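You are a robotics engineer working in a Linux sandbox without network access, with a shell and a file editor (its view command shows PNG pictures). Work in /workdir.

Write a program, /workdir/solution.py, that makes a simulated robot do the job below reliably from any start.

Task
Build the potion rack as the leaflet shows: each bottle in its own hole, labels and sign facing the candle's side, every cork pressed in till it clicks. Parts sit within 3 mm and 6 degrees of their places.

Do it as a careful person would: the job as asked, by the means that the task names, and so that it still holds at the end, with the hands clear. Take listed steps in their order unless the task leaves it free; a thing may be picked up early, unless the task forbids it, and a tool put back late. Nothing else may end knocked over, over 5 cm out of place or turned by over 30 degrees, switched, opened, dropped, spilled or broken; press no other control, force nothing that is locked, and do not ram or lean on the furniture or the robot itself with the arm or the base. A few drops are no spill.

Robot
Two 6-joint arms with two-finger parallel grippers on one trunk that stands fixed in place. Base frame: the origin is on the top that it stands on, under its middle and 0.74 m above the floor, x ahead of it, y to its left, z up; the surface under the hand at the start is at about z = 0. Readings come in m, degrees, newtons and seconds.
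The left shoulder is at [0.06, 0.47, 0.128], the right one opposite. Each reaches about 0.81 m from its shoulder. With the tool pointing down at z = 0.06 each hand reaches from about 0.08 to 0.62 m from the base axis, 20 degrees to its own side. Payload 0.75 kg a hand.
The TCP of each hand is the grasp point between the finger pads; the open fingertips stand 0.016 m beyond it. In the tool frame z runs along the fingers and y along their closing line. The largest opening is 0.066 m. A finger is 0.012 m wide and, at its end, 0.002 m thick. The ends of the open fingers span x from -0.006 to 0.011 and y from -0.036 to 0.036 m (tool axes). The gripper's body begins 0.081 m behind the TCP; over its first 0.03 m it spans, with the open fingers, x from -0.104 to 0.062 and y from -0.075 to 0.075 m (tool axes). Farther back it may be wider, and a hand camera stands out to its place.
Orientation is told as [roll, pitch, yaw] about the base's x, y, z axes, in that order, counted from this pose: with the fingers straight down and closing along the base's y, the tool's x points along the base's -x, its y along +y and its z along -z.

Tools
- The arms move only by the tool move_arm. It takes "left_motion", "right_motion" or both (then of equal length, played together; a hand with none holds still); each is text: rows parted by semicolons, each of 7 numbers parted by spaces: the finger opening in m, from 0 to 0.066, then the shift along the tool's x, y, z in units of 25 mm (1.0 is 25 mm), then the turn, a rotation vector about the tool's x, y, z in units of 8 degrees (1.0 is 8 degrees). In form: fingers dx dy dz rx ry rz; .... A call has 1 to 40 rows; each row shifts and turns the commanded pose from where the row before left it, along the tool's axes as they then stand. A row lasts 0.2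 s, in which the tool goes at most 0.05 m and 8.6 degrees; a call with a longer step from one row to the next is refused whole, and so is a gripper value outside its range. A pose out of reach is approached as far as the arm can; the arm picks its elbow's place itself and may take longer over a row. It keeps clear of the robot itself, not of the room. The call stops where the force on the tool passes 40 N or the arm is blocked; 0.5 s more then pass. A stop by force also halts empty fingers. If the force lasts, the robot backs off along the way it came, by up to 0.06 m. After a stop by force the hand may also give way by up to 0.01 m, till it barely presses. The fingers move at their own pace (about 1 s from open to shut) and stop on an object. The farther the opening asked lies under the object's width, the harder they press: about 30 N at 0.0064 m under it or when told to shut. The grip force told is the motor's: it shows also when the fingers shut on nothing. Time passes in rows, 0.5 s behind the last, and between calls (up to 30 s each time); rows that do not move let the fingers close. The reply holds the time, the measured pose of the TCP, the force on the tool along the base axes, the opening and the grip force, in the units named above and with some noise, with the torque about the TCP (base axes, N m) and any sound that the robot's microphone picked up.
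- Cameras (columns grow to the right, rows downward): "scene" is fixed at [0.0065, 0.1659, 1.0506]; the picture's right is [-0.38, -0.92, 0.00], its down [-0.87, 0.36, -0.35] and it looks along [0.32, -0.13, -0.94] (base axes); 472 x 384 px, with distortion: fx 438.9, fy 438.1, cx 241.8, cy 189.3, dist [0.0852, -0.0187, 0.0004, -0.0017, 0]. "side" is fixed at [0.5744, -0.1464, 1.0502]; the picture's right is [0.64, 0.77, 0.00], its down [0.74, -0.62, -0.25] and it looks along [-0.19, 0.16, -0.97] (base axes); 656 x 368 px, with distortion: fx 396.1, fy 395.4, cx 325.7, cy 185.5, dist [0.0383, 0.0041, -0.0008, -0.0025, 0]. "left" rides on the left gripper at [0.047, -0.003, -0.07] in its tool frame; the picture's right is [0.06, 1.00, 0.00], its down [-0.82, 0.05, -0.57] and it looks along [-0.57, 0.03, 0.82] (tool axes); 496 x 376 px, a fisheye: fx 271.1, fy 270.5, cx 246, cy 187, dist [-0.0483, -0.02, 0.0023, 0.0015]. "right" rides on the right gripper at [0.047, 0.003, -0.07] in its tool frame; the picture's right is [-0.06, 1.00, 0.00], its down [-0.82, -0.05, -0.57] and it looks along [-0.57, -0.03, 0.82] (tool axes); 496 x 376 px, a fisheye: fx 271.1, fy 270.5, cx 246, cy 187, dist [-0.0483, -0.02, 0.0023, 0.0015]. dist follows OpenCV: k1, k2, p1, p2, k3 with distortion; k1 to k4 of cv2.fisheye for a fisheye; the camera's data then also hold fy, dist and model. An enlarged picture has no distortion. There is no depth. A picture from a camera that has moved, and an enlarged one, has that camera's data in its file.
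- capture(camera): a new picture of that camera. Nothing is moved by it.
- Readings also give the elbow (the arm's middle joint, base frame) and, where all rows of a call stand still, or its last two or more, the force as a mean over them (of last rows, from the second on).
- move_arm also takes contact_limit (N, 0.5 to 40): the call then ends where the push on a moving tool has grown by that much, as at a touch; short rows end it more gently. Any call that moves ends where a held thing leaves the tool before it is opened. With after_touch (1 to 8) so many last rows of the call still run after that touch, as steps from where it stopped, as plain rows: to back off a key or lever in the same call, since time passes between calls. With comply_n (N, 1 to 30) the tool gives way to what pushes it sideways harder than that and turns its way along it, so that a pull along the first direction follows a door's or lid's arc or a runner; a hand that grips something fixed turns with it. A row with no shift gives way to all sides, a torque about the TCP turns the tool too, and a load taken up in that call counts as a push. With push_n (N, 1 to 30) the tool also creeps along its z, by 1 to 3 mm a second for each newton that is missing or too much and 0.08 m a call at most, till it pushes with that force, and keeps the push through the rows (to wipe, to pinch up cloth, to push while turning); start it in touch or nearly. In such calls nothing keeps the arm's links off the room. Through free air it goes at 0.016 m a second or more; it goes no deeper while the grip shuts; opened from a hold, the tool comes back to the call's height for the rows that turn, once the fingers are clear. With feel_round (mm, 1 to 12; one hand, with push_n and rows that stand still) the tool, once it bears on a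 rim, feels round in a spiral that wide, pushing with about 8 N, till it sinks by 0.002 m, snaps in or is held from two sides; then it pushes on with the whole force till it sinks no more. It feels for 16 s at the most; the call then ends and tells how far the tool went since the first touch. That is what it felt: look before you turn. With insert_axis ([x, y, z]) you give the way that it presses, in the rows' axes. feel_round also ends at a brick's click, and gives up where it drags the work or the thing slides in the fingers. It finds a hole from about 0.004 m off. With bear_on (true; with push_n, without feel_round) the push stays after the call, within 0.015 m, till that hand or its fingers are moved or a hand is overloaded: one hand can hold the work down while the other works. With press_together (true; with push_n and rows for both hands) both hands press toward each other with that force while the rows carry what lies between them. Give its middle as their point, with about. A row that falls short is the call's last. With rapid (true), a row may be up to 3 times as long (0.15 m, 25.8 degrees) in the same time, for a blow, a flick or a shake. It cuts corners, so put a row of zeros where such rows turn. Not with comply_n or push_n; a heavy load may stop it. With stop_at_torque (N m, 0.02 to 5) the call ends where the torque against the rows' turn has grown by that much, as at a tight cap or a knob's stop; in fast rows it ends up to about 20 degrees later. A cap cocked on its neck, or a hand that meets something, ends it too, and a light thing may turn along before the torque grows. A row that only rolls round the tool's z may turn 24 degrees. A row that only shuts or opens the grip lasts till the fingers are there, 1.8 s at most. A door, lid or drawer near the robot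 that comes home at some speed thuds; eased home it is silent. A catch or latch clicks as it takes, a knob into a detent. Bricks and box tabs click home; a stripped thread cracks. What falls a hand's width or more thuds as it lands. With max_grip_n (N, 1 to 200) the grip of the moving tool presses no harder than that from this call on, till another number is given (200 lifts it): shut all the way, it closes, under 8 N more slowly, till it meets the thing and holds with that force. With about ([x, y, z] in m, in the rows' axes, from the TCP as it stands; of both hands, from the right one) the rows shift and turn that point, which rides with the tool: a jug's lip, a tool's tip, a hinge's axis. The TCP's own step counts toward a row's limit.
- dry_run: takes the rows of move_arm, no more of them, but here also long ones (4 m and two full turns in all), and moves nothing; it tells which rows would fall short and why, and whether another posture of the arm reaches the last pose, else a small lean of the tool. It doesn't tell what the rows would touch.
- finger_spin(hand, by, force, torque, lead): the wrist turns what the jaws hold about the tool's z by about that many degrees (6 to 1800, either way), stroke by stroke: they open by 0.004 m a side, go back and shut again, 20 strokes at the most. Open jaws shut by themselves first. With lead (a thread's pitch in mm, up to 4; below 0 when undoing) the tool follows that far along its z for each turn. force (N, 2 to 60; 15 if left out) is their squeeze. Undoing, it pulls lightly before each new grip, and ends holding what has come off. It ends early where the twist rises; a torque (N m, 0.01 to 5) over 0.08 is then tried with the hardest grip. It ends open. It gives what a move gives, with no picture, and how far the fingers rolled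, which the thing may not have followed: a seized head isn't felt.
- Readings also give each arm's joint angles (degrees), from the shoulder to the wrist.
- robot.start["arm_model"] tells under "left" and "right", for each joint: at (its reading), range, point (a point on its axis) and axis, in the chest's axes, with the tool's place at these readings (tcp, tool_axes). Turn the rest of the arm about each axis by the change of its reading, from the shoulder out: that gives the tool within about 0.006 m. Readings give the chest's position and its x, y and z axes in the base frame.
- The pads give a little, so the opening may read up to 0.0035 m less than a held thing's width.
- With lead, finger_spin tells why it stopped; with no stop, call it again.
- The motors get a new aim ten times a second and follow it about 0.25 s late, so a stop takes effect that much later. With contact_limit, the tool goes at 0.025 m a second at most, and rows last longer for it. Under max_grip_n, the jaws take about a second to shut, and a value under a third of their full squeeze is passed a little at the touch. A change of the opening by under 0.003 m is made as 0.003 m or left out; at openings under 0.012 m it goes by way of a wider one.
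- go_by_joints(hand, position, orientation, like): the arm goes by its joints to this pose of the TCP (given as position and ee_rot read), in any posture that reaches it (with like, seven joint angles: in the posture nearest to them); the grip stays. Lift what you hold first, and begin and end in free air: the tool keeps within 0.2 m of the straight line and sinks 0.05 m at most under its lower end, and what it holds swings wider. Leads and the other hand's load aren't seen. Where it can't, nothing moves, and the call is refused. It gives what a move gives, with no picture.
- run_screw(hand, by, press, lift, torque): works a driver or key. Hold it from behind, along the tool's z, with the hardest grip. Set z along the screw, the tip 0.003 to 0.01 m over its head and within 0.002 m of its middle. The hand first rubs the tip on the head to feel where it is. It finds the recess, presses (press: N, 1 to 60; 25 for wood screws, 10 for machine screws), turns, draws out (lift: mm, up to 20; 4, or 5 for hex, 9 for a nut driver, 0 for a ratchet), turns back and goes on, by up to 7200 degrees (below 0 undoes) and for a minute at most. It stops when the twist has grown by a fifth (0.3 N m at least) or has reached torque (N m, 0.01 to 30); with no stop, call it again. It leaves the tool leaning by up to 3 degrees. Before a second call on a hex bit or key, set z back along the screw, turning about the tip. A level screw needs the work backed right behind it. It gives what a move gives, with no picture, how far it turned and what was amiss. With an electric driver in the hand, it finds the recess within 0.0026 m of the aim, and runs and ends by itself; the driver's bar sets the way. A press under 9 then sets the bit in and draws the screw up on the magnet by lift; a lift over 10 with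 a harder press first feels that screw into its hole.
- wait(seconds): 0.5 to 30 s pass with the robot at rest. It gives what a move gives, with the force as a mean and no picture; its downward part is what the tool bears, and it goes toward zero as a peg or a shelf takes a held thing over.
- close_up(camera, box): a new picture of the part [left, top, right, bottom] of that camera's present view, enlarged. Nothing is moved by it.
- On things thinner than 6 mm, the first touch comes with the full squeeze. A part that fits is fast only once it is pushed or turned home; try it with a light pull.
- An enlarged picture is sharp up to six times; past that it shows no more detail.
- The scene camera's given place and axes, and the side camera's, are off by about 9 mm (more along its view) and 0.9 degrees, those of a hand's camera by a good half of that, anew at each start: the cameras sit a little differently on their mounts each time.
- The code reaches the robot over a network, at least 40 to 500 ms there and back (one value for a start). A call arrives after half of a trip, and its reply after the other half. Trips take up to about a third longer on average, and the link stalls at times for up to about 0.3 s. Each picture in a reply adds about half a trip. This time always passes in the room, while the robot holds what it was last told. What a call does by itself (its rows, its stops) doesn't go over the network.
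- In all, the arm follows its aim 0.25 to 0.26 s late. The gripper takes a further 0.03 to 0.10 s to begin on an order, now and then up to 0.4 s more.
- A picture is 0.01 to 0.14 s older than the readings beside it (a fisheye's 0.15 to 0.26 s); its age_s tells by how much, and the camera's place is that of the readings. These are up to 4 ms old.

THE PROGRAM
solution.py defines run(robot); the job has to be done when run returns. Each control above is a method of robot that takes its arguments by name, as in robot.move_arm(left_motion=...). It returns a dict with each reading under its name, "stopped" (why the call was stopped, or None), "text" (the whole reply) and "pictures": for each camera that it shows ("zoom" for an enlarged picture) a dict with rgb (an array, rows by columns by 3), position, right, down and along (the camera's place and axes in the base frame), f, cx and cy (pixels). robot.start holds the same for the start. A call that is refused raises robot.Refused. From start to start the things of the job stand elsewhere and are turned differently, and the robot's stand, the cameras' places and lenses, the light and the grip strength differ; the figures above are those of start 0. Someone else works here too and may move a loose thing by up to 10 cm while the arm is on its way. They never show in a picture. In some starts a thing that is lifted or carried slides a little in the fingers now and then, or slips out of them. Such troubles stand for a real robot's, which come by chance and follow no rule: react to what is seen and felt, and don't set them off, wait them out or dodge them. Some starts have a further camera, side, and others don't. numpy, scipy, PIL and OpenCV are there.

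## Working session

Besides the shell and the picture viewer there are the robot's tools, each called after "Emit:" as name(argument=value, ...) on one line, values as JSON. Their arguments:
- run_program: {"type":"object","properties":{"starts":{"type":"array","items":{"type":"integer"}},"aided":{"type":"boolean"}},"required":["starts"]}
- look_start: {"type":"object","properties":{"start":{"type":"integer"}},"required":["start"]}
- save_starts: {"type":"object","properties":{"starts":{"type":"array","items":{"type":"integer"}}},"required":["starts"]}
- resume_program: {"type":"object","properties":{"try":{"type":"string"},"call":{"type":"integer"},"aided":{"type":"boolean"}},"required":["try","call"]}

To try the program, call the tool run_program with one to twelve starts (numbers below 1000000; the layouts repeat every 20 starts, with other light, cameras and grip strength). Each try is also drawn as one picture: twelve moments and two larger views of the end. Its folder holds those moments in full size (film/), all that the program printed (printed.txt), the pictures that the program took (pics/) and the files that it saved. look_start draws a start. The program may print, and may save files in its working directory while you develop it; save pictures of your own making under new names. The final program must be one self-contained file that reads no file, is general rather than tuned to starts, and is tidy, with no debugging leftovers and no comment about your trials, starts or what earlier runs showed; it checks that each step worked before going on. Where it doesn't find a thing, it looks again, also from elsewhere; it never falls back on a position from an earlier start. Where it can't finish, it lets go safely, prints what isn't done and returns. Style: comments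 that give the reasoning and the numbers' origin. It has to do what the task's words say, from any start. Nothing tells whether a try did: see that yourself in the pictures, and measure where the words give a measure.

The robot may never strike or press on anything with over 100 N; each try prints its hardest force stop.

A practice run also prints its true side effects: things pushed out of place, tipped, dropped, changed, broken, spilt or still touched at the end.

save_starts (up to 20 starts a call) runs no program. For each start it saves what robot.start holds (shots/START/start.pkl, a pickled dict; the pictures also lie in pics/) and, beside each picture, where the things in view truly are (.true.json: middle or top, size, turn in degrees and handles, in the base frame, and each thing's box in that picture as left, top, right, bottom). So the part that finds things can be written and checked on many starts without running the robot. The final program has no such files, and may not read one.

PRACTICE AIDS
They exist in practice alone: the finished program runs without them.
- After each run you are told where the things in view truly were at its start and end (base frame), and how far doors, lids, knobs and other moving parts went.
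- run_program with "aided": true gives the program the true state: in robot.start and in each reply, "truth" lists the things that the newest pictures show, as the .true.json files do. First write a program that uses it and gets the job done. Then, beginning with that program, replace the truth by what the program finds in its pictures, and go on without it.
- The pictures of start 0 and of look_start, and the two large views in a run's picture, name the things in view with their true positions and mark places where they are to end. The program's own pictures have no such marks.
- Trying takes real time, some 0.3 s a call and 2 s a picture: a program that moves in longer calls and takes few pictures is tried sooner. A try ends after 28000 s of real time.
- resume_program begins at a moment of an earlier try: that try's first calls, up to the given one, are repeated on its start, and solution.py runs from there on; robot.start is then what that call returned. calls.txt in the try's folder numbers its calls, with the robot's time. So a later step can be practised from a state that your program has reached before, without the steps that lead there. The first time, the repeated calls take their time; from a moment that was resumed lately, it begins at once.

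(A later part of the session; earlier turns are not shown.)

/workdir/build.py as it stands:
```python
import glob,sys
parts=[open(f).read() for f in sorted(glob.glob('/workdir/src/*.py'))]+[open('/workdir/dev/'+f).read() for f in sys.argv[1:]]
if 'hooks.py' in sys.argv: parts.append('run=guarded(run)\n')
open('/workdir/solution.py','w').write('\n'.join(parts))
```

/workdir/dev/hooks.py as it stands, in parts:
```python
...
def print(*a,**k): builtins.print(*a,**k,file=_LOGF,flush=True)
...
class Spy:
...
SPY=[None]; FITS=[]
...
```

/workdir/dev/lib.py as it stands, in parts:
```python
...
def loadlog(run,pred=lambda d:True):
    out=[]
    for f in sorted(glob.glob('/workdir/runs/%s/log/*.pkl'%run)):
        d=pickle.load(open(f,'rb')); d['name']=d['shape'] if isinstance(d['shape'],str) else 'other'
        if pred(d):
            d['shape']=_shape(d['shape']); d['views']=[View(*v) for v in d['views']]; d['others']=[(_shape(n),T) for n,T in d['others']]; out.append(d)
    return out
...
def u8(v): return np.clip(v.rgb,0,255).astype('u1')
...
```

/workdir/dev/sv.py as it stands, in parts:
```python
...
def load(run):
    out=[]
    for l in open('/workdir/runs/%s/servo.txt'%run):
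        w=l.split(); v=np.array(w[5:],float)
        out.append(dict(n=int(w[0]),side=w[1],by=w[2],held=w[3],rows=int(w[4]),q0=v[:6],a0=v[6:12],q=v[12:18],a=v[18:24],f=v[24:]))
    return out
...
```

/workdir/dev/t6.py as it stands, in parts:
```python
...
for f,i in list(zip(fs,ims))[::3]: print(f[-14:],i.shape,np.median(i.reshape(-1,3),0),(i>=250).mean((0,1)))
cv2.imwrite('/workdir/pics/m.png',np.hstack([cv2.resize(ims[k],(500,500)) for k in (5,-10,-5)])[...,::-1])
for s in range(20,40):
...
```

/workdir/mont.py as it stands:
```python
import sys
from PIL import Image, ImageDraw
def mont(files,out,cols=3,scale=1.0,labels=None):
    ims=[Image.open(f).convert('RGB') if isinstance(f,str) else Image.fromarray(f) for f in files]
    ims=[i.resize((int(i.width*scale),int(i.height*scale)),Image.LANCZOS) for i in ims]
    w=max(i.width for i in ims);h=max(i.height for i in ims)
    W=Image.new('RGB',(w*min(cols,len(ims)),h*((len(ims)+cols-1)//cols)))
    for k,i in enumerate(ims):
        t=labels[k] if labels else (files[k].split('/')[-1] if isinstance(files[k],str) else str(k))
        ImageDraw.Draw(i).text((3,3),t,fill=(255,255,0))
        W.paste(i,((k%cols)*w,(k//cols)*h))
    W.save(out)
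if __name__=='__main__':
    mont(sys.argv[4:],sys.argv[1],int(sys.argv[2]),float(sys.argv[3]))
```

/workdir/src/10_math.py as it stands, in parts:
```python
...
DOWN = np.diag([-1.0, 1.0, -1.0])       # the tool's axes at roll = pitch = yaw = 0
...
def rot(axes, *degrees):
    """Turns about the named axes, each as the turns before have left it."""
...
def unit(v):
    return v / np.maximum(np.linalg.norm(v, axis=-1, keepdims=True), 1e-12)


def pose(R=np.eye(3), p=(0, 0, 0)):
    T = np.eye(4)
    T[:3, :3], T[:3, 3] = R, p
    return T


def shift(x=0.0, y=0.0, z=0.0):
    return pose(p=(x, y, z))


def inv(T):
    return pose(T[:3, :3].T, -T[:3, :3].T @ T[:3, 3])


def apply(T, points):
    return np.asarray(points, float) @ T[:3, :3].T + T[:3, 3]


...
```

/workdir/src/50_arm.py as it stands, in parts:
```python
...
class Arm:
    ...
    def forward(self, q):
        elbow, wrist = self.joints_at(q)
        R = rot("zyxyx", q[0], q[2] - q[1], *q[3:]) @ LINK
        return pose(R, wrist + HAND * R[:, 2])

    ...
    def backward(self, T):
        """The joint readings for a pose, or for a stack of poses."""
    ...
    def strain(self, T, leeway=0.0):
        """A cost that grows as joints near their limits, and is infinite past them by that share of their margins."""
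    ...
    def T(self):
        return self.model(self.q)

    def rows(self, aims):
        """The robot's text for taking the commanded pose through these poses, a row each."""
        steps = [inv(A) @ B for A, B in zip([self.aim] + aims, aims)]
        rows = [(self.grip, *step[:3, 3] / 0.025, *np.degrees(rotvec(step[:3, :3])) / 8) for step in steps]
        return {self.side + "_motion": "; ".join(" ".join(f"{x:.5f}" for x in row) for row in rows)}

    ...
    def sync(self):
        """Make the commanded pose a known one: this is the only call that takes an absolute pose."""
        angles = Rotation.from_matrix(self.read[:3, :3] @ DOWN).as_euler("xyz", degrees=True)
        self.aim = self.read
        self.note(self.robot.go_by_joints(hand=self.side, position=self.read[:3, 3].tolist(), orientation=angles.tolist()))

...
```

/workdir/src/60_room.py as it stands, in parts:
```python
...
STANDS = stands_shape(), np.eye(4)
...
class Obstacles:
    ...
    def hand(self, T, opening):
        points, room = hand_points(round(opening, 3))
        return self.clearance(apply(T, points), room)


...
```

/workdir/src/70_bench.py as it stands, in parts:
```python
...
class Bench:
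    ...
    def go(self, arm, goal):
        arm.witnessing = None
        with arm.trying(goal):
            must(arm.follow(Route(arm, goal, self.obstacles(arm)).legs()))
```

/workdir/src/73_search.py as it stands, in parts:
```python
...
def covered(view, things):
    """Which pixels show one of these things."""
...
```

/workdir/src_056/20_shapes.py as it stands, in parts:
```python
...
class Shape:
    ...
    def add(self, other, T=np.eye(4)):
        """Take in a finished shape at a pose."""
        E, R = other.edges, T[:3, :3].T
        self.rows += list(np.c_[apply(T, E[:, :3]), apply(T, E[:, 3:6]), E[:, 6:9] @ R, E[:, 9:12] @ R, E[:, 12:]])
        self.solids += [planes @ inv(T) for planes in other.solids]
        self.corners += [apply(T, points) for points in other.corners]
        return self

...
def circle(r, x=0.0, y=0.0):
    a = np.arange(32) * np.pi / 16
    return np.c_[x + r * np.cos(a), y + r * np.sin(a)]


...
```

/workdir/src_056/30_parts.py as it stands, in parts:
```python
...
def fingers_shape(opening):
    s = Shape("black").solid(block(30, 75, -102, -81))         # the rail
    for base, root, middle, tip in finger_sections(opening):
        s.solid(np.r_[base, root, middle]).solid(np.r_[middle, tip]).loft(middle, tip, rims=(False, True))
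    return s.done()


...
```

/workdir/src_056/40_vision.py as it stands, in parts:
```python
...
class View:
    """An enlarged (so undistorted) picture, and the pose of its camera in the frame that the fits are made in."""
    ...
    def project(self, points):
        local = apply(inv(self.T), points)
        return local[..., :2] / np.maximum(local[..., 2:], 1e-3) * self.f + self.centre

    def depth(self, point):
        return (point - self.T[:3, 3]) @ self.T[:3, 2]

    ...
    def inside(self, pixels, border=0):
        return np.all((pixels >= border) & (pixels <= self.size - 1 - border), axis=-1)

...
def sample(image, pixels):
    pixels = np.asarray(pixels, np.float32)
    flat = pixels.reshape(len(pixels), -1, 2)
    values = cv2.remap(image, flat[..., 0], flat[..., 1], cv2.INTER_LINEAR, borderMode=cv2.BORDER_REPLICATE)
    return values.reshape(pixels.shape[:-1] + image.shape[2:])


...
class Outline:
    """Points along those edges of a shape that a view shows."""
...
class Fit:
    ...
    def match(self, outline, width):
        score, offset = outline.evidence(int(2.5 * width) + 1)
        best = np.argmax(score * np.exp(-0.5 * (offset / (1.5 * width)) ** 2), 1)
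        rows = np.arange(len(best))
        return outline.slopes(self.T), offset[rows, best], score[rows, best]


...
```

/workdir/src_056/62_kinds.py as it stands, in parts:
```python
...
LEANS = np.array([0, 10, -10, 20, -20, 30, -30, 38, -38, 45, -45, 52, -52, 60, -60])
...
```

View /workdir/runs/064_start39/film.png

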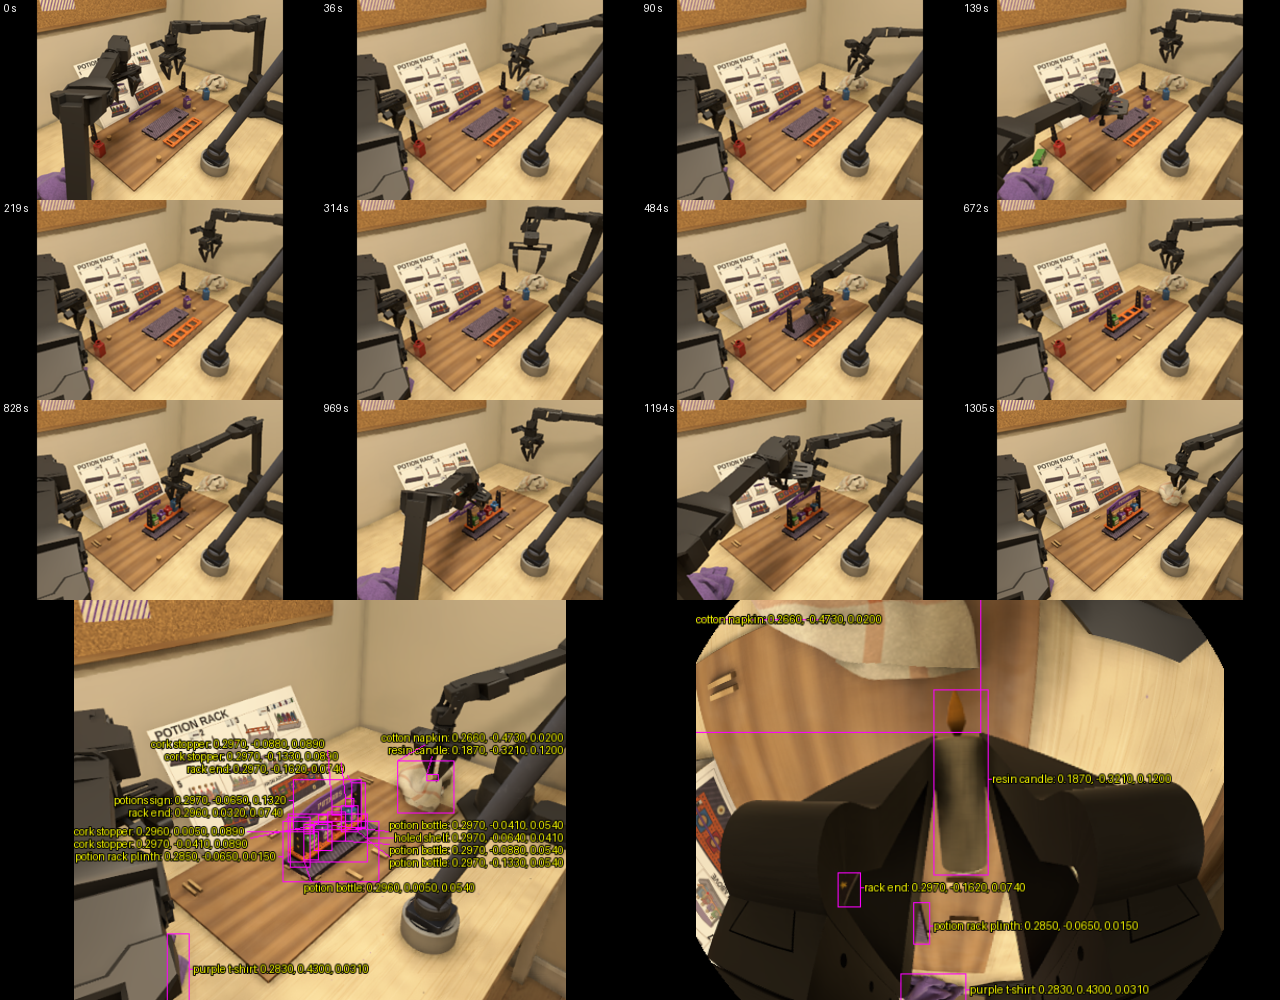

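```bash
cd /workdir && ls shots/19 shots/19/pics; python3 - <<'E'
import json,glob
for s in range(20):
    seen={}
    for f in glob.glob('/workdir/shots/%d/pics/*.true.json'%s):
        d=json.load(open(f))
        d=d if isinstance(d,list) else d.get('things',d)
        for t in d:
            seen.setdefault(t['name'],t)
    if s==19: 
        for k,t in seen.items():
            if any(x in k for x in('shirt','napkin','cloth','towel')): print(t)
    P=seen.get('potion rack plinth',{}).get('centre')
    print(s,P,[(k,[round(1000*(a-b)) for a,b in zip(t['centre'],P)] if 'centre' in t and P else t.get('top'),t.get('size')) for k,t in seen.items() if not any(x in k for x in('potion','rack','cork','candle','shelf'))])
E
```

```text
shots/19:
pics
start.pkl

shots/19/pics:
000_left.json
000_left.png
000_left.true.json
000_right.json
000_right.png
000_right.true.json
000_scene.json
000_scene.png
000_scene.true.json
000_side.json
000_side.png
000_side.true.json
0 [0.335, -0.015, 0.015] []
1 [0.335, -0.015, 0.015] [('purple t-shirt', [-2, 494, 17], None)]
2 [0.285, -0.065, 0.015] []
3 [0.335, -0.015, 0.015] [('purple t-shirt', [-2, 494, 17], None)]
4 [0.335, -0.065, 0.015] []
5 [0.335, -0.015, 0.015] []
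6 [0.335, -0.015, 0.015] []
7 [0.335, -0.015, 0.015] []
8 [0.335, -0.015, 0.015] []
9 [0.285, -0.065, 0.015] []
10 [0.335, -0.065, 0.015] []
11 [0.335, -0.015, 0.015] []
12 [0.285, -0.065, 0.015] [('cotton napkin', [19, -473, 8], None), ('purple t-shirt', [-2, 495, 16], None)]
13 [0.335, -0.015, 0.015] []
14 [0.335, -0.015, 0.015] []
15 [0.335, -0.015, 0.015] []
16 [0.335, -0.015, 0.015] []
17 [0.335, -0.015, 0.015] []
18 [0.335, -0.015, 0.015] []
19 [0.285, -0.065, 0.015] []
```

```bash
cd /workdir && python3 - <<'E'
import json,glob,pickle
import sys; sys.path.insert(0,'.')
from mont import mont
import cv2, numpy as np
ims=[]
for s in range(20):
    f='/workdir/shots/%d/pics/000_side.png'%s
    g='/workdir/shots/%d/pics/000_scene.png'%s
    im=cv2.imread(g); ims.append(cv2.resize(im,None,fx=.66,fy=.66,interpolation=cv2.INTER_AREA))
h=min(i.shape[0] for i in ims); w=min(i.shape[1] for i in ims)
ims=[cv2.putText(cv2.resize(i,(w,h)),str(k),(4,18),0,.6,(0,255,255),2) for k,i in enumerate(ims)]
cv2.imwrite('pics/m.png',np.vstack([np.hstack(ims[r*5:r*5+5]) for r in range(4)]))
E
grep -h "napkin\|shirt" runs/064_start*/printed.txt | head; ls runs/064_start39
```

```text
calls.txt
ck_blue_bottle.pkl
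ck_calibrated.pkl
ck_cork_of_the_blue_bottle.pkl
ck_cork_of_the_green_bottle.pkl
ck_cork_of_the_purple_bottle.pkl
ck_cork_of_the_red_bottle.pkl
ck_found.pkl
ck_green_bottle.pkl
ck_left_end.pkl
ck_purple_bottle.pkl
ck_red_bottle.pkl
ck_right_end.pkl
ck_shelf.pkl
ck_sign.pkl
film
film.png
log
log.txt
ov
pics
printed.txt
servo.txt
solution.py
```

View /workdir/pics/m.png

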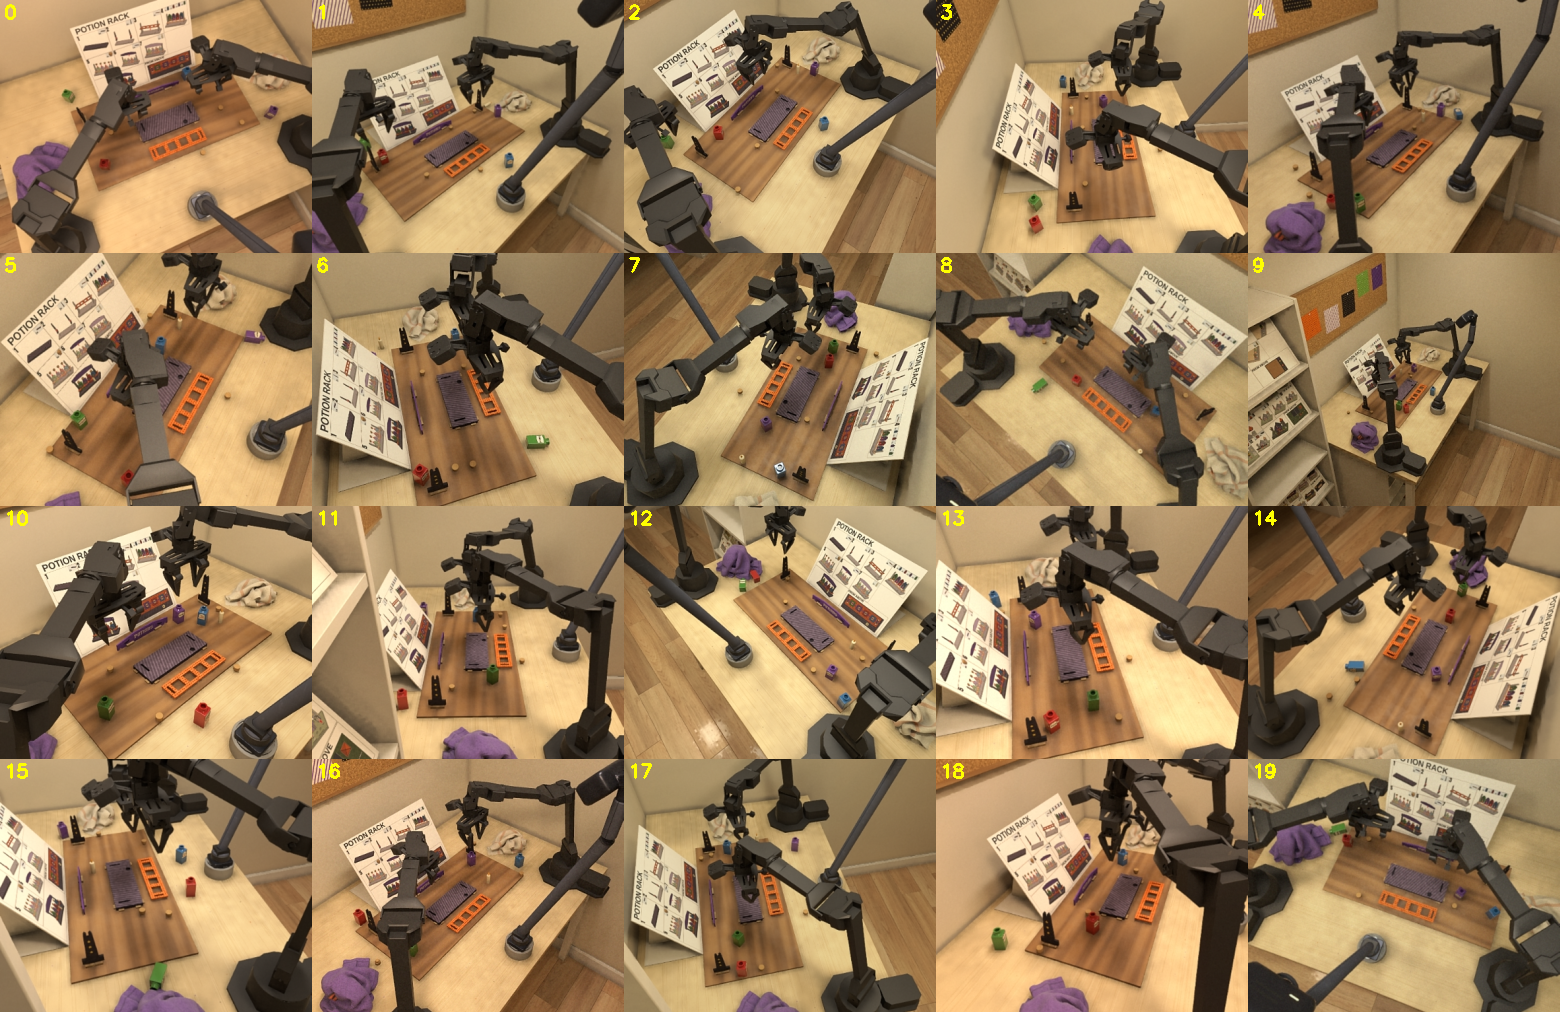

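```bash
cd /workdir && cat dev/e17.py; cat > dev/m1.py <<'E'
from lib import *
out=[]
for run in ('064_start39','064_start22','064_start23','064_start32','064_start35'):
    S=pickle.load(open('/workdir/runs/%s/ck_found.pkl'%run,'rb')); P=S['plinth']
    vs=[];seen=set()
    for f in sorted(glob.glob('/workdir/runs/%s/log/*.pkl'%run)):
        d=pickle.load(open(f,'rb'))
        if d['n']>S['n'] or d['n'] in seen or d['by']!='recognise': continue
        seen.add(d['n']); v=d['views'][0]; vs.append(View(*v[:3]))
    col=[]
    for y0 in (0.47,-0.47):
        X,Y=np.meshgrid(np.linspace(0.15,-0.15,300),np.linspace(y0+0.15,y0-0.15,300),indexing='ij')
        pts=apply(P,np.dstack([X,Y,0*X-0.018]))
        best=np.zeros(X.shape); im=np.zeros(X.shape+(3,))
        for v in vs:
            px=v.project(pts); w=v.inside(px,2)*(v.depth(pts)>0.05)*(-unit(pts-v.T[:3,3])[...,2])*(1-covered(v,[(fingers_shape(0.066),v.T@inv(S['arms'][0]['given_mount']))]))[np.clip(px[...,1],0,v.size[1]-1).astype(int),np.clip(px[...,0],0,v.size[0]-1).astype(int)]
            w=w*(0.5+w.mean())
            m=w>best; im[m]=sample(v.rgb,px)[m]; best=np.maximum(best,w)
        im=np.clip(im,0,255).astype('u1')
        for k in range(0,301,50): im[:,min(k,299)][::3]=255; im[min(k,299)][::3]=255
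        col.append(im)
    out.append(np.vstack(col))
cv2.imwrite('/workdir/pics/m.png',np.hstack(out)[...,::-1])
E
cd dev && python3 m1.py
```

```text
def run(robot):
    SPY[0]=Spy(robot); b=Bench(robot); rng=np.random.default_rng(0); out=[]
    for a in b.arms: a.sync(); b.go(a,a.home)
    a=b.arms[0]; ob=Obstacles([STANDS]); n=0
    while n<700:
        near=n%3
        r,t=rng.uniform(0.1,0.22),rng.uniform(-0.5,1.8)
        p=np.array([0.06+r*np.cos(t),-0.47+r*np.sin(t),rng.uniform(0.015,0.08)]) if near else np.array([rng.uniform(0.06,0.2),rng.uniform(-0.25,0.1),rng.uniform(0.015,0.08)])
        R=rot('zy',rng.uniform(0,360),rng.choice(LEANS))@DOWN; T=pose(R,p)
        if not np.isfinite(a.strain(T)) or not np.isfinite(a.strain(T@shift(z=-0.06))) or ob.hand(T,0.046)<-0.01: continue
        n+=1
        A=T@shift(z=-0.06); A=lifted(a,A,0.2); qa,qb=a.backward(a.aim),a.backward(A)
        path=[a.forward(qa+(qb-qa)*(i+1)/16) for i in range(16)]+[blend(A,T@shift(z=-0.06),(i+1)/6) for i in range(6)]+[T@shift(z=-0.06+0.01*(i+1)) for i in range(6)]
        rows=[]; P=a.aim
        for B in path:
            s=inv(P)@B; rows.append(' '.join('%.5f'%x for x in(0.046,*s[:3,3]/0.025,*np.degrees(rotvec(s[:3,:3]))/8))); P=B
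        try: txt=robot.dry_run(right_motion='; '.join(rows))['text']
        except robot.Refused as e: txt='REFUSED '+str(e)
        out.append((T,a.backward(T),ob.hand(T,0.046),txt,path))
    pickle.dump(out,open('probe.pkl','wb'))
```

View /workdir/pics/m.png

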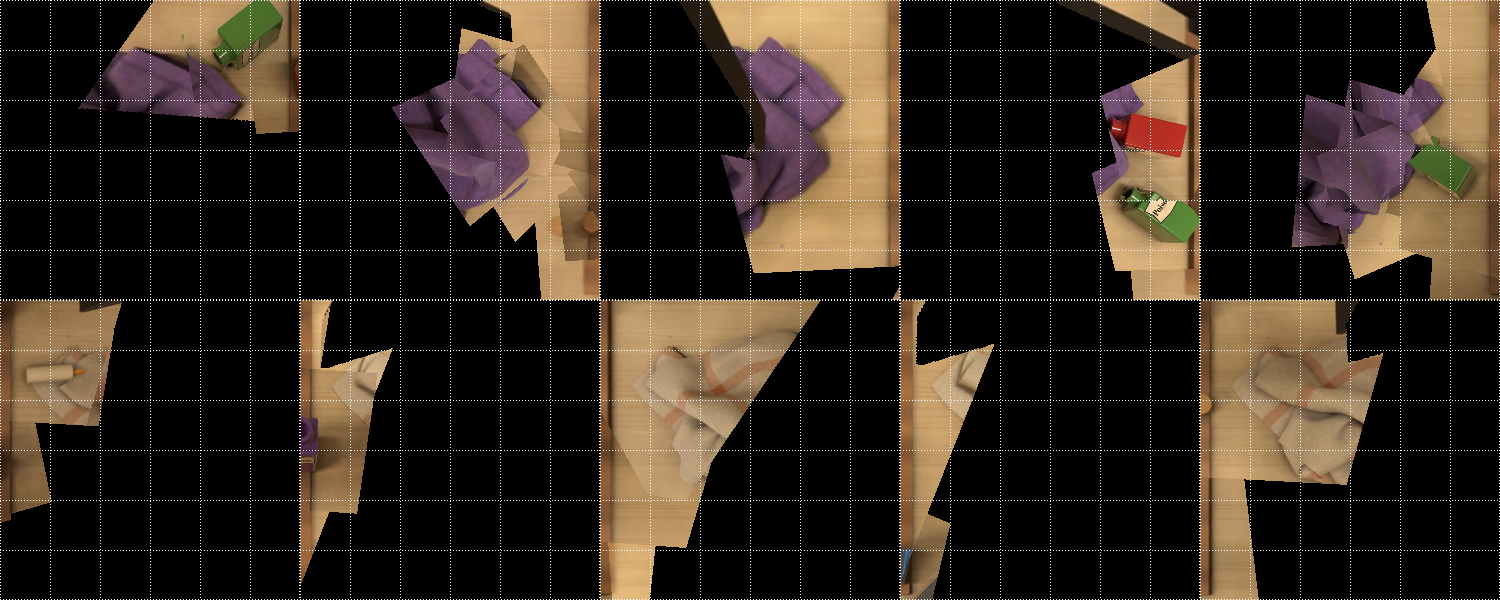

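```bash
cd /workdir && cat > dev/e19.py <<'E'
def run(robot):
    SPY[0]=Spy(robot); b=Bench(robot); rng=np.random.default_rng(0); out=[]
    for a in b.arms: a.sync(); b.go(a,a.home)
    a=b.arms[0]; ob=Obstacles([STANDS]); n=0
    while n<130:
        r,t=rng.uniform(0.125,0.165),rng.uniform(0.4,1.2)
        p=np.array([0.06+r*np.cos(t),-0.47+r*np.sin(t),rng.choice([0.022,0.05,0.07])])
        yaw,lean=rng.uniform(0,360),rng.choice(LEANS[:9]); R=rot('zy',yaw,lean)@DOWN; T=pose(R,p)
        if not np.isfinite(a.strain(T)) or not np.isfinite(a.strain(T@shift(z=-0.06))) or ob.hand(T,0.046)<-0.005: continue
        n+=1; res=[]
        for g in (0.066,0.04,0.0):
            a.grip=g; js=np.linspace(a.backward(a.aim),a.backward(T),12)
            res.append(robot.dry_run(**a.rows([a.forward(q) for q in js]))['text'])
        out.append((T,r,np.degrees(t),yaw,lean,ob.hand(T,0.04),res))
    pickle.dump(out,open('probe.pkl','wb'))
E
python3 build.py hooks.py e19.py; grep -h "^   hold" runs/064_*/log.txt | awk '{print $0}' | python3 -c "
import sys,re,collections,numpy as np
D=collections.defaultdict(list)
for l in sys.stdin:
    m=re.match(r'   hold (.*?) ([\d.]+) ([\d.]+) \[',l); D[m[1].split()[0] if 'cork' in l else m[1].split()[-1]].append(float(m[3]))
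for k,v in D.items(): print(k,len(v),np.sort(v)[:8],np.median(v))
"
```

```text
end 70 [0.58 0.6  0.6  0.61 0.61 0.62 0.62 0.62] 0.765
shelf 54 [0.76 0.79 0.8  0.81 0.81 0.81 0.82 0.82] 0.87
bottle 162 [0.   0.67 0.67 0.67 0.67 0.68 0.68 0.68] 0.75
cork 98 [0.74 0.74 0.75 0.78 0.79 0.79 0.8  0.81] 0.95
sign 25 [0.84 0.85 0.87 0.87 0.88 0.89 0.89 0.89] 0.94
candle 22 [0.42 0.67 0.68 0.68 0.69 0.7  0.7  0.71] 0.79
```

Emit:
run_program(starts=[12])

```text
start 12: the program ran to its end; ended at 50 s after 394 calls; force stops 0; side effects: none; picture: runs/065_start12/film.png
truly, at the start (base frame, m): rack end middle [0.41, 0.225, 0.069], turned -90.0 degrees; rack end middle [0.41, -0.355, 0.069], turned -90.0 degrees; holed shelf middle [0.187, -0.065, 0.018], turned -90.0 degrees; potion bottle middle [0.223, 0.308, 0.015], turned -36.0 degrees; potion bottle middle [0.208, -0.28, 0.041], turned -76.0 degrees; potion bottle middle [0.299, 0.322, 0.016], turned -102.0 degrees; potion bottle middle [0.166, -0.379, 0.041], turned 172.0 degrees; potions sign middle [0.42, -0.065, 0.027], turned -90.0 degrees; resin candle middle [0.357, -0.247, 0.038], turned -117.0 degrees; cork stopper middle [0.404, 0.2, 0.018], turned -92.0 degrees; cork stopper middle [0.345, -0.307, 0.018], turned -164.0 degrees; cork stopper middle [0.304, 0.094, 0.018], turned -103.0 degrees; cork stopper middle [0.171, -0.228, 0.018], turned 27.0 degrees; cotton napkin middle [0.304, -0.538, 0.023], its own corners [[0.31, -0.548, 0.001], [0.264, -0.635, 0.001], [0.329, -0.564, 0.001], [0.351, -0.416, 0.001]], 21% lying open; purple t-shirt middle [0.283, 0.43, 0.031], its own corners (two of the hem, then the upper outer ends) [[0.204, 0.425, 0.001], [0.276, 0.433, 0.001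], [0.333, 0.332, 0.001], [0.228, 0.506, 0.001]], the middle of its top edge [0.367, 0.407, 0.005], 20% lying open; potion rack plinth middle [0.285, -0.065, 0.015], turned -90.0 degrees
truly, at the end (base frame, m): rack end middle [0.41, 0.225, 0.069], turned -90.0 degrees; rack end middle [0.41, -0.355, 0.069], turned -90.0 degrees; holed shelf middle [0.187, -0.065, 0.018], turned -90.0 degrees; potion bottle middle [0.223, 0.308, 0.015], turned -36.0 degrees; potion bottle middle [0.208, -0.28, 0.041], turned -76.0 degrees; potion bottle middle [0.299, 0.322, 0.016], turned -102.0 degrees; potion bottle middle [0.166, -0.379, 0.041], turned 172.0 degrees; potions sign middle [0.42, -0.065, 0.027], turned -90.0 degrees; resin candle middle [0.357, -0.247, 0.038], turned -117.0 degrees; cork stopper middle [0.404, 0.2, 0.018], turned -92.0 degrees; cork stopper middle [0.345, -0.307, 0.018], turned -164.0 degrees; cork stopper middle [0.304, 0.094, 0.018], turned -103.0 degrees; cork stopper middle [0.171, -0.228, 0.018], turned 27.0 degrees; purple t-shirt middle [0.283, 0.43, 0.031], its own corners (two of the hem, then the upper outer ends) [[0.204, 0.425, 0.001], [0.276, 0.433, 0.001], [0.333, 0.332, 0.001], [0.228, 0.506, 0.001]], the middle of its top edge [0.367, 0.407, 0.005], 20% lying open; cotton napkin middle [0.304, -0.538, 0.023], its own corners [[0.31, -0.548, 0.001], [0.264, -0.635, 0.001], [0.329, -0.564, 0.001], [0.351, -0.416, 0.001]], 21% lying open; potion rack plinth middle [0.285, -0.065, 0.015], turned -90.0 degrees
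```

```bash
cd /workdir/dev && python3 - <<'E'
from lib import *
out=pickle.load(open('/workdir/runs/065_start12/probe.pkl','rb'))
import collections
C=collections.Counter(tuple('no clear' in t for t in o[-1]) for o in out); print(C)
print(set(t[:260] for o in out[:12] for t in o[-1]))
rows=[]
for T,r,t,yaw,lean,c,res in out:
    rel=(yaw-t)%180
    rows.append((round(r*1000),round(T[2,3]*1000),round(rel),lean,round((yaw-t)%360),round(c*1000,1),''.join('X' if 'no clear' in x else '.' for x in res)))
for r in sorted(rows): 
    if r[-1]!='...' or r[0]<135: print(r)
E
grep -n "bottle 0.0 0.0\|hold .*bottle 0.[0-4]" ../runs/064_*/log.txt | head
```

```text
Counter({(False, False, False): 77, (True, True, True): 53})
{'every row is in reach', "right hand would fall short: row 12 (row 12: the arm would meet the robot's body; short by 0.017 m and 5.0 degrees; no clear posture reaches the last pose from here)", "right hand would fall short: row 12 (row 12: the arm would meet the robot's body; short by 0.008 m and 2.0 degrees; no clear posture reaches the last pose from here)", "right hand would fall short: row 12 (row 12: the arm would meet the robot's body; short by 0.025 m and 3.0 degrees; no clear posture reaches the last pose from here; it does with the tool turned by [-24.0, 0.0, 18.0] degrees about the base axes)", "right hand would fall short: row 12 (row 12: the arm would meet the robot's body; short by 0.018 m and 4.0 degrees; no clear posture reaches the last pose from here)", "right hand would fall short: row 12 (row 12: the arm would meet the robot's body; short by 0.017 m and 7.0 degrees; no clear posture reaches the last pose from here)", "right hand would fall short: row 12 (row 12: the arm would meet the robot's body; short by 0.007 m and 3.0 degrees; no clear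 posture reaches the last pose from here; it does with the tool turned by [-3.0, 14.0, -5.0] degrees about the base axes)"}
(125, 22, 38, np.int64(20), 38, np.float64(-3.9), 'XXX')
(125, 22, 160, np.int64(20), 340, np.float64(-2.5), 'XXX')
(126, 50, 8, np.int64(38), 8, np.float64(5.4), 'XXX')
(126, 50, 156, np.int64(38), 336, np.float64(4.9), 'XXX')
(128, 22, 45, np.int64(30), 45, np.float64(-1.9), 'XXX')
(128, 70, 132, np.int64(-38), 132, np.float64(7.2), 'XXX')
(130, 50, 39, np.int64(-38), 219, np.float64(4.1), 'XXX')
(130, 50, 48, np.int64(20), 48, np.float64(-1.4), 'XXX')
(131, 70, 7, np.int64(20), 7, np.float64(12.8), '...')
(131, 70, 38, np.int64(-30), 218, np.float64(8.5), 'XXX')
(132, 22, 162, np.int64(30), 342, np.float64(2.9), '...')
(132, 50, 170, np.int64(38), 350, np.float64(9.3), 'XXX')
(132, 70, 7, np.int64(38), 7, np.float64(13.5), '...')
(133, 70, 137, np.int64(20), 317, np.float64(10.0), 'XXX')
(134, 22, 34, np.int64(38), 34, np.float64(4.4), '...')
(135, 22, 47, np.int64(38), 47, np.float64(2.2), 'XXX')
(136, 22, 49, np.int64(20), 49, np.float64(-1.2), 'XXX')
(137, 22, 62, np.int64(30), 62, np.float64(-1.4), 'XXX')
(137, 50, 114, np.int64(-38), 114, np.float64(4.6), 'XXX')
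(137, 50, 123, np.int64(-38), 123, np.float64(7.4), 'XXX')
(138, 50, 127, np.int64(-38), 127, np.float64(14.4), 'XXX')
(138, 50, 151, np.int64(30), 331, np.float64(14.7), 'XXX')
(138, 70, 130, np.int64(-20), 130, np.float64(4.0), 'XXX')
(139, 70, 146, np.int64(30), 326, np.float64(15.5), 'XXX')
(140, 50, 126, np.int64(30), 306, np.float64(11.0), 'XXX')
(141, 70, 123, np.int64(30), 303, np.float64(11.0), 'XXX')
(144, 70, 119, np.int64(38), 299, np.float64(16.2), 'XXX')
(145, 50, 114, np.int64(-38), 114, np.float64(12.9), 'XXX')
(146, 22, 56, np.int64(20), 56, np.float64(-0.3), 'XXX')
(146, 50, 71, np.int64(-30), 251, np.float64(-0.7), 'XXX')
(147, 22, 115, np.int64(38), 295, np.float64(8.0), 'XXX')
(147, 22, 138, np.int64(20), 318, np.float64(6.2), 'XXX')
(147, 50, 146, np.int64(30), 326, 20.0, 'XXX')
(147, 70, 142, np.int64(30), 322, 20.0, 'XXX')
(148, 22, 120, np.int64(30), 300, np.float64(7.0), 'XXX')
(148, 70, 50, np.int64(-38), 230, 20.0, 'XXX')
(149, 22, 34, np.int64(10), 34, np.float64(5.9), 'XXX')
(149, 22, 73, np.int64(-38), 253, np.float64(2.6), 'XXX')
(150, 50, 59, np.int64(20), 59, np.float64(5.3), 'XXX')
(150, 70, 54, np.int64(30), 54, 20.0, 'XXX')
(151, 22, 120, np.int64(20), 300, np.float64(-2.3), 'XXX')
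(152, 22, 128, np.int64(-30), 128, np.float64(4.2), 'XXX')
(152, 70, 119, np.int64(10), 299, np.float64(-1.7), 'XXX')
(154, 22, 102, np.int64(-38), 102, np.float64(2.3), 'XXX')
(154, 70, 67, np.int64(-20), 247, np.float64(3.5), 'XXX')
(154, 70, 117, np.int64(20), 297, np.float64(6.7), 'XXX')
(155, 22, 111, np.int64(-38), 111, np.float64(4.6), 'XXX')
(155, 50, 57, np.int64(-20), 237, np.float64(12.7), 'XXX')
(155, 70, 108, np.int64(-10), 108, np.float64(-4.8), 'XXX')
(158, 50, 59, np.int64(20), 59, np.float64(12.4), 'XXX')
(158, 50, 109, np.int64(38), 289, np.float64(13.4), 'XXX')
(158, 50, 135, np.int64(-10), 135, np.float64(-3.0), 'XXX')
(158, 70, 98, np.int64(30), 278, np.float64(3.4), 'XXX')
(159, 22, 66, np.int64(20), 66, np.float64(-1.2), 'XXX')
(161, 50, 101, np.int64(38), 281, np.float64(12.2), 'XXX')
(163, 22, 116, np.int64(30), 296, np.float64(7.0), 'XXX')
(164, 50, 101, np.int64(10), 281, np.float64(-1.7), 'XXX')
../runs/064_start23/log.txt:353:   pre cork of the blue bottle 0.0 0.09 0 [-0.32  0.58 -0.    2.02  2.84  0.04]
../runs/064_start30/log.txt:153:   hold green bottle 0.0 0.0 [ 0.  0.  0. -0.  0. -0.] 0.0289
../runs/064_start34/log.txt:268:   CHECK blue bottle 0.0 0.0 [0. 0. 0.] [0. 0. 0.]
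```

```bash
cd /workdir && sed -n 255,275p runs/064_start34/log.txt | cut -c1-250; sed -n 145,160p runs/064_start30/log.txt | cut -c1-250; ls runs/064_start34/ov | sort -n | sed -n '/check_blue/,+0p;/blue/p' | head -20
```

```text
plan blue bottle 6.77 [('right', [-90.0, 38.0], 0.0, 3.8, [347.0, -78.0, 21.0], 0)]
   route 0.92 [11.0, np.float64(4.0)]
   rack right 0.82 [ 0.11  0.06 -0.05  0.02  0.05 -0.05]
   plinth 1.0 [-0.07  0.04 -0.49  0.  ]
   hold blue bottle 0.81 0.74 [-0.24  0.14  0.01  0.52 -0.17 -0.24] 0.029
   host shelf 1.0 [-0.14 -0.   -0.01]
      lined 12      sink [0.8 0.4 3.2] [1.2 0.6 3.7] [0.9 1.5 2.8] [ 0.6  1.1 -0.8] [ 0.2  0.3 -5.5] [-2.7 -2.2  0.7]
   hold blue bottle 0.83 0.75 [-0.3  -0.02  0.02 -0.43 -0.09  0.25] 0.029
   in [-0.38  0.57 -0.17  0.28  0.06 -6.5 ]
   down [-0.11  0.28 -0.23 -0.83  0.64  0.1 ] [0.8 0.  4.7]
   down 6 [ 0.36  0.42 -0.27 -0.58  0.85  0.02] [1.1 2.4 7.1]
   rack right 0.82 [ 0.08 -0.02 -0.1   0.02 -0.26 -0.21]
   plinth 0.96 [-0.01 -0.22 -0.15 -0.11]
   CHECK blue bottle 0.0 0.0 [0. 0. 0.] [0. 0. 0.]
  FAIL blue bottle 609 the blue bottle is not in its place
   route 0.88 [np.float64(8.4), 11.0]
   [612] TRUTH potion bottle [347.0, -84.0, 54.0] -91.0 0
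tile right [ 306. -130.   26.] 47 610
tile left [303.  50.  26.] 26 563
   tone bottle [0.   0.02 0.16 0.47 0.  ]
tile right [394.  -8.  26.] 36 537
   hold green bottle 0.84 0.77 [ 0.1  -0.01 -0.07  0.16 -0.18 -0.18] 0.0289
plan green bottle 4.35 [('left', [-90.0, -10.0], 0.0, 1.3, [349.0, 3.0, 21.0], 0)]
   rack left 0.9 [ 0.23 -0.15  0.02 -0.04 -0.17  0.03]
   plinth 1.0 [-0.1  -0.26 -0.1  -0.03]
   hold green bottle 0.79 0.67 [ 0.01 -0.12 -0.   -0.25  0.04 -1.18] 0.0289
   host shelf 0.98 [ 0.57  0.29 -0.04]
      lined 15   [340] TRUTH rack end [347.0, -157.0, 74.0] -90.0 5
      sink [ 0.3 -0.   1.7] [-0.4  0.8  0.1] [-1.   0.7 -1.6] [-1.6  1.3 -4.5] [-1.7  1.8 -8.9] [-3.4  4.8 -0.8]
   hold green bottle 0.0 0.0 [ 0.  0.  0. -0.  0. -0.] 0.0289
   in [ 1.21  0.24 -0.38 -2.22  1.91 -9.63]
   [343] TRUTH rack end [347.0, -153.0, 74.0] -90.0 8
   [343] TRUTH holed shelf [346.0, -62.0, 54.0] -90.0 7
   rack left 0.71 [ 0.02 -0.05  0.03 -0.85  0.26 -0.63]
   plinth 1.0 [-0.04  0.1   0.14  0.08]
   rack right 0.86 [-0.   -0.01  0.01 -0.57  0.62 -0.22]
   plinth 0.99 [ 0.    0.14 -0.12  0.07]
535_pre_blue_bottle.jpg
538_pre_blue_bottle.jpg
545_hold_blue_bottle.jpg
548_hold_blue_bottle.jpg
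559_pre_blue_bottle.jpg
562_pre_blue_bottle.jpg
570_hold_blue_bottle.jpg
576_hold_blue_bottle.jpg
595_hold_blue_bottle.jpg
```

```bash
cd /workdir/dev && python3 - <<'E'
from lib import *
L=loadlog('064_start34',lambda d:d['by']=='measure_placed' and 600<d['n']<612)
d=L[-1]; v=d['views'][0]; print(len(d['views']),v.size,v.T[:3,3],v.T[:3,2],d['guess'][:3,3])
print(len(Outline(v,d['shape'],d['guess'])))
for s,T in d['others']:
    print(len(s.edges),T[:3,3].round(3),len(Outline(v,d['shape'],d['guess'],[(s,T)])))
im=u8(v).copy()
o=Outline(v,d['shape'],d['guess'])
for p in o.pixels: cv2.circle(im,tuple(p.astype(int).tolist()),1,(0,255,0),-1)
cv2.imwrite('/workdir/pics/m.png',im[...,::-1])
E
ls ../runs/064_start30/pics | sed -n 1,3p; grep -n "^34[0-3]\|^33[89]" ../runs/064_start30/calls.txt | cut -c1-150; cat ../src/20_shapes.py
```

```text
1 [349 349] [ 0.3507 -0.1281  0.1749] [-0.0657  0.0324 -0.9973] [ 0.3472 -0.0787  0.0206]
239
16 [ 0.348 -0.121  0.101] 239
16 [0.28  0.372 0.244] 239
0 [ 0.334 -0.01   0.021] 239
0 [ 0.334 -0.01   0.021] 239
64 [ 0.348 -0.106  0.012] 0
64 [0.345 0.088 0.012] 239
104 [ 0.346 -0.009  0.039] 211
248 [0.345 0.06  0.021] 239
248 [0.346 0.014 0.021] 239
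248 [ 0.347 -0.032  0.021] 239
160 [ 0.57   0.257 -0.001] 239
160 [0.212 0.131 0.005] 239
160 [ 0.185 -0.248 -0.003] 239
160 [ 0.138 -0.338 -0.001] 239
66 [ 0.469 -0.007  0.008] 239
176 [ 0.398 -0.319  0.007] 239
000_left.json
000_left.png
000_right.json
338:338 615.3 s move_arm
339:339 616.5 s move_arm
340:340 617.8 s move_arm
341:341 619.1 s wait
342:342 619.5 s close_up
343:343 622.1 s move_arm

# ------------------------------------------------------------------ shapes

TONES = (None, "red", "green", "blue", "purple", "orange", "slate", "black")


class Shape:
    """A part as the cameras see it: its edges, each with the normals of its two faces, and convex solids that
    hide what lies behind them. It is built in mm and kept in m."""

    def __init__(self, tone=None):
        self.tone = tone                # the colour expected just inside the edges that are added next
        self.rows, self.solids, self.corners = [], [], []

    def edge(self, a, b, n1, n2, smooth=False):
        """Long edges are kept in pieces, so that those outside a picture can be left out."""
        stops = np.linspace(a, b, 2 + int(np.linalg.norm(np.subtract(b, a)) / 47)) * MM
        self.rows += [np.r_[p, q, n1, n2, smooth, TONES.index(self.tone)] for p, q in zip(stops, stops[1:])]

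    def add(self, other, T=np.eye(4)):
        """Take in a finished shape at a pose."""
        E, R = other.edges, T[:3, :3].T
        self.rows += list(np.c_[apply(T, E[:, :3]), apply(T, E[:, 3:6]), E[:, 6:9] @ R, E[:, 9:12] @ R, E[:, 12:]])
        self.solids += [planes @ inv(T) for planes in other.solids]
        self.corners += [apply(T, points) for points in other.corners]
        return self

    def solid(self, points):
        points = np.array(points, float) * MM
        self.solids.append(np.unique(ConvexHull(points).equations.round(6), axis=0))
        self.corners.append(points)
        return self

    def pebble(self, points):
        """A convex solid with rounded edges, so that only its silhouette shows."""
        hull = ConvexHull(points)
        for corners, neighbours, plane in zip(hull.simplices, hull.neighbors, hull.equations):
            for k, other in enumerate(hull.equations[neighbours]):
                if tuple(other.round(6)) > tuple(plane.round(6)):
                    self.edge(*hull.points[np.delete(corners, k)], plane[:3], other[:3], smooth=True)
        return self.solid(points)

    def loft(self, low, high, smooth=False, rims=(True, True)):
        """The wall between two outlines that run anticlockwise seen from the high side (clockwise for a hole)."""
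        low, high = np.array(low, float), np.array(high, float)
        low2, high2 = np.roll(low, -1, 0), np.roll(high, -1, 0)
        normals = unit(np.cross(low2 - low + high2 - high, high - low + high2 - low2))
        axis = unit(np.cross(low, low2).sum(0) + np.cross(high, high2).sum(0))
        axis *= np.sign(axis @ (high - low).mean(0))
        for i, n in enumerate(normals):
            self.edge(low[i], high[i], normals[i - 1], n, smooth)
            if rims[0]:
                self.edge(low[i], low2[i], n, -axis)
            if rims[1]:
                self.edge(high[i], high2[i], n, axis)
        return self

    def plate(self, outline, z0, z1, axes=np.eye(3), solid=True, **options):
        """An outline drawn out from z0 to z1; the rows of axes are the directions of its x, y and z."""
        low, high = (np.c_[outline, np.full(len(outline), z)] @ axes for z in (z0, z1))
        if solid:
            self.solid(np.r_[low, high])
        return self.loft(low, high, **options)

    def face(self, outline, z):
        """The outline of an upward face, whatever lies beyond it."""
        for a, b in zip(outline, np.roll(outline, -1, 0)):
            outward = unit(np.array([b[1] - a[1], a[0] - b[0], 0]))
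            self.edge(np.r_[a, z], np.r_[b, z], EZ, unit(0.05 * outward - EZ))
        return self

    def lathe(self, r0, z0, r1, z1, **options):
        low, high = np.c_[circle(r0), np.full(32, z0)], np.c_[circle(r1), np.full(32, z1)]
        return self.solid(np.r_[low[::2], high[::2]]).loft(low, high, smooth=True, **options)

    def done(self):
        self.edges = np.array(self.rows).reshape(-1, 14)
        self.points = np.concatenate(self.corners)
        self.middle = (self.points.min(0) + self.points.max(0)) / 2
        self.radius = np.linalg.norm(self.points - self.middle, axis=1).max()
        return self

    def hides(self, eye, points, margin):
        """Which of the points lie behind a solid grown by margin; eye and points are in the shape's frame."""
        hidden = np.zeros(len(points), bool)
        for planes in self.solids:
            outside = planes[:, :3] @ eye + planes[:, 3] - margin
            rate = (points - eye) @ planes[:, :3].T
            at = -outside / np.where(np.abs(rate) < 1e-12, 1e-12, rate)
            enter = np.where(rate < 0, at, 0).max(1)
            hidden |= enter < np.where(rate >= 0, at, 1).min(1).clip(max=1)
        return hidden

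    def distance(self, points):
        """How far each point lies outside the shape (a little less than that off its corners)."""
        return np.min([(points @ planes[:, :3].T + planes[:, 3]).max(1) for planes in self.solids], axis=0)


def circle(r, x=0.0, y=0.0):
    a = np.arange(32) * np.pi / 16
    return np.c_[x + r * np.cos(a), y + r * np.sin(a)]


def rect(half_x, half_y, x=0.0, y=0.0):
    return np.array([(-1, -1), (1, -1), (1, 1), (-1, 1)]) * (half_x, half_y) + (x, y)


def mirrored(half):
    """An anticlockwise outline from its right half, given from the bottom up."""
    half = np.array(half, float)
    return np.r_[half, half[::-1] * (-1, 1)]
```

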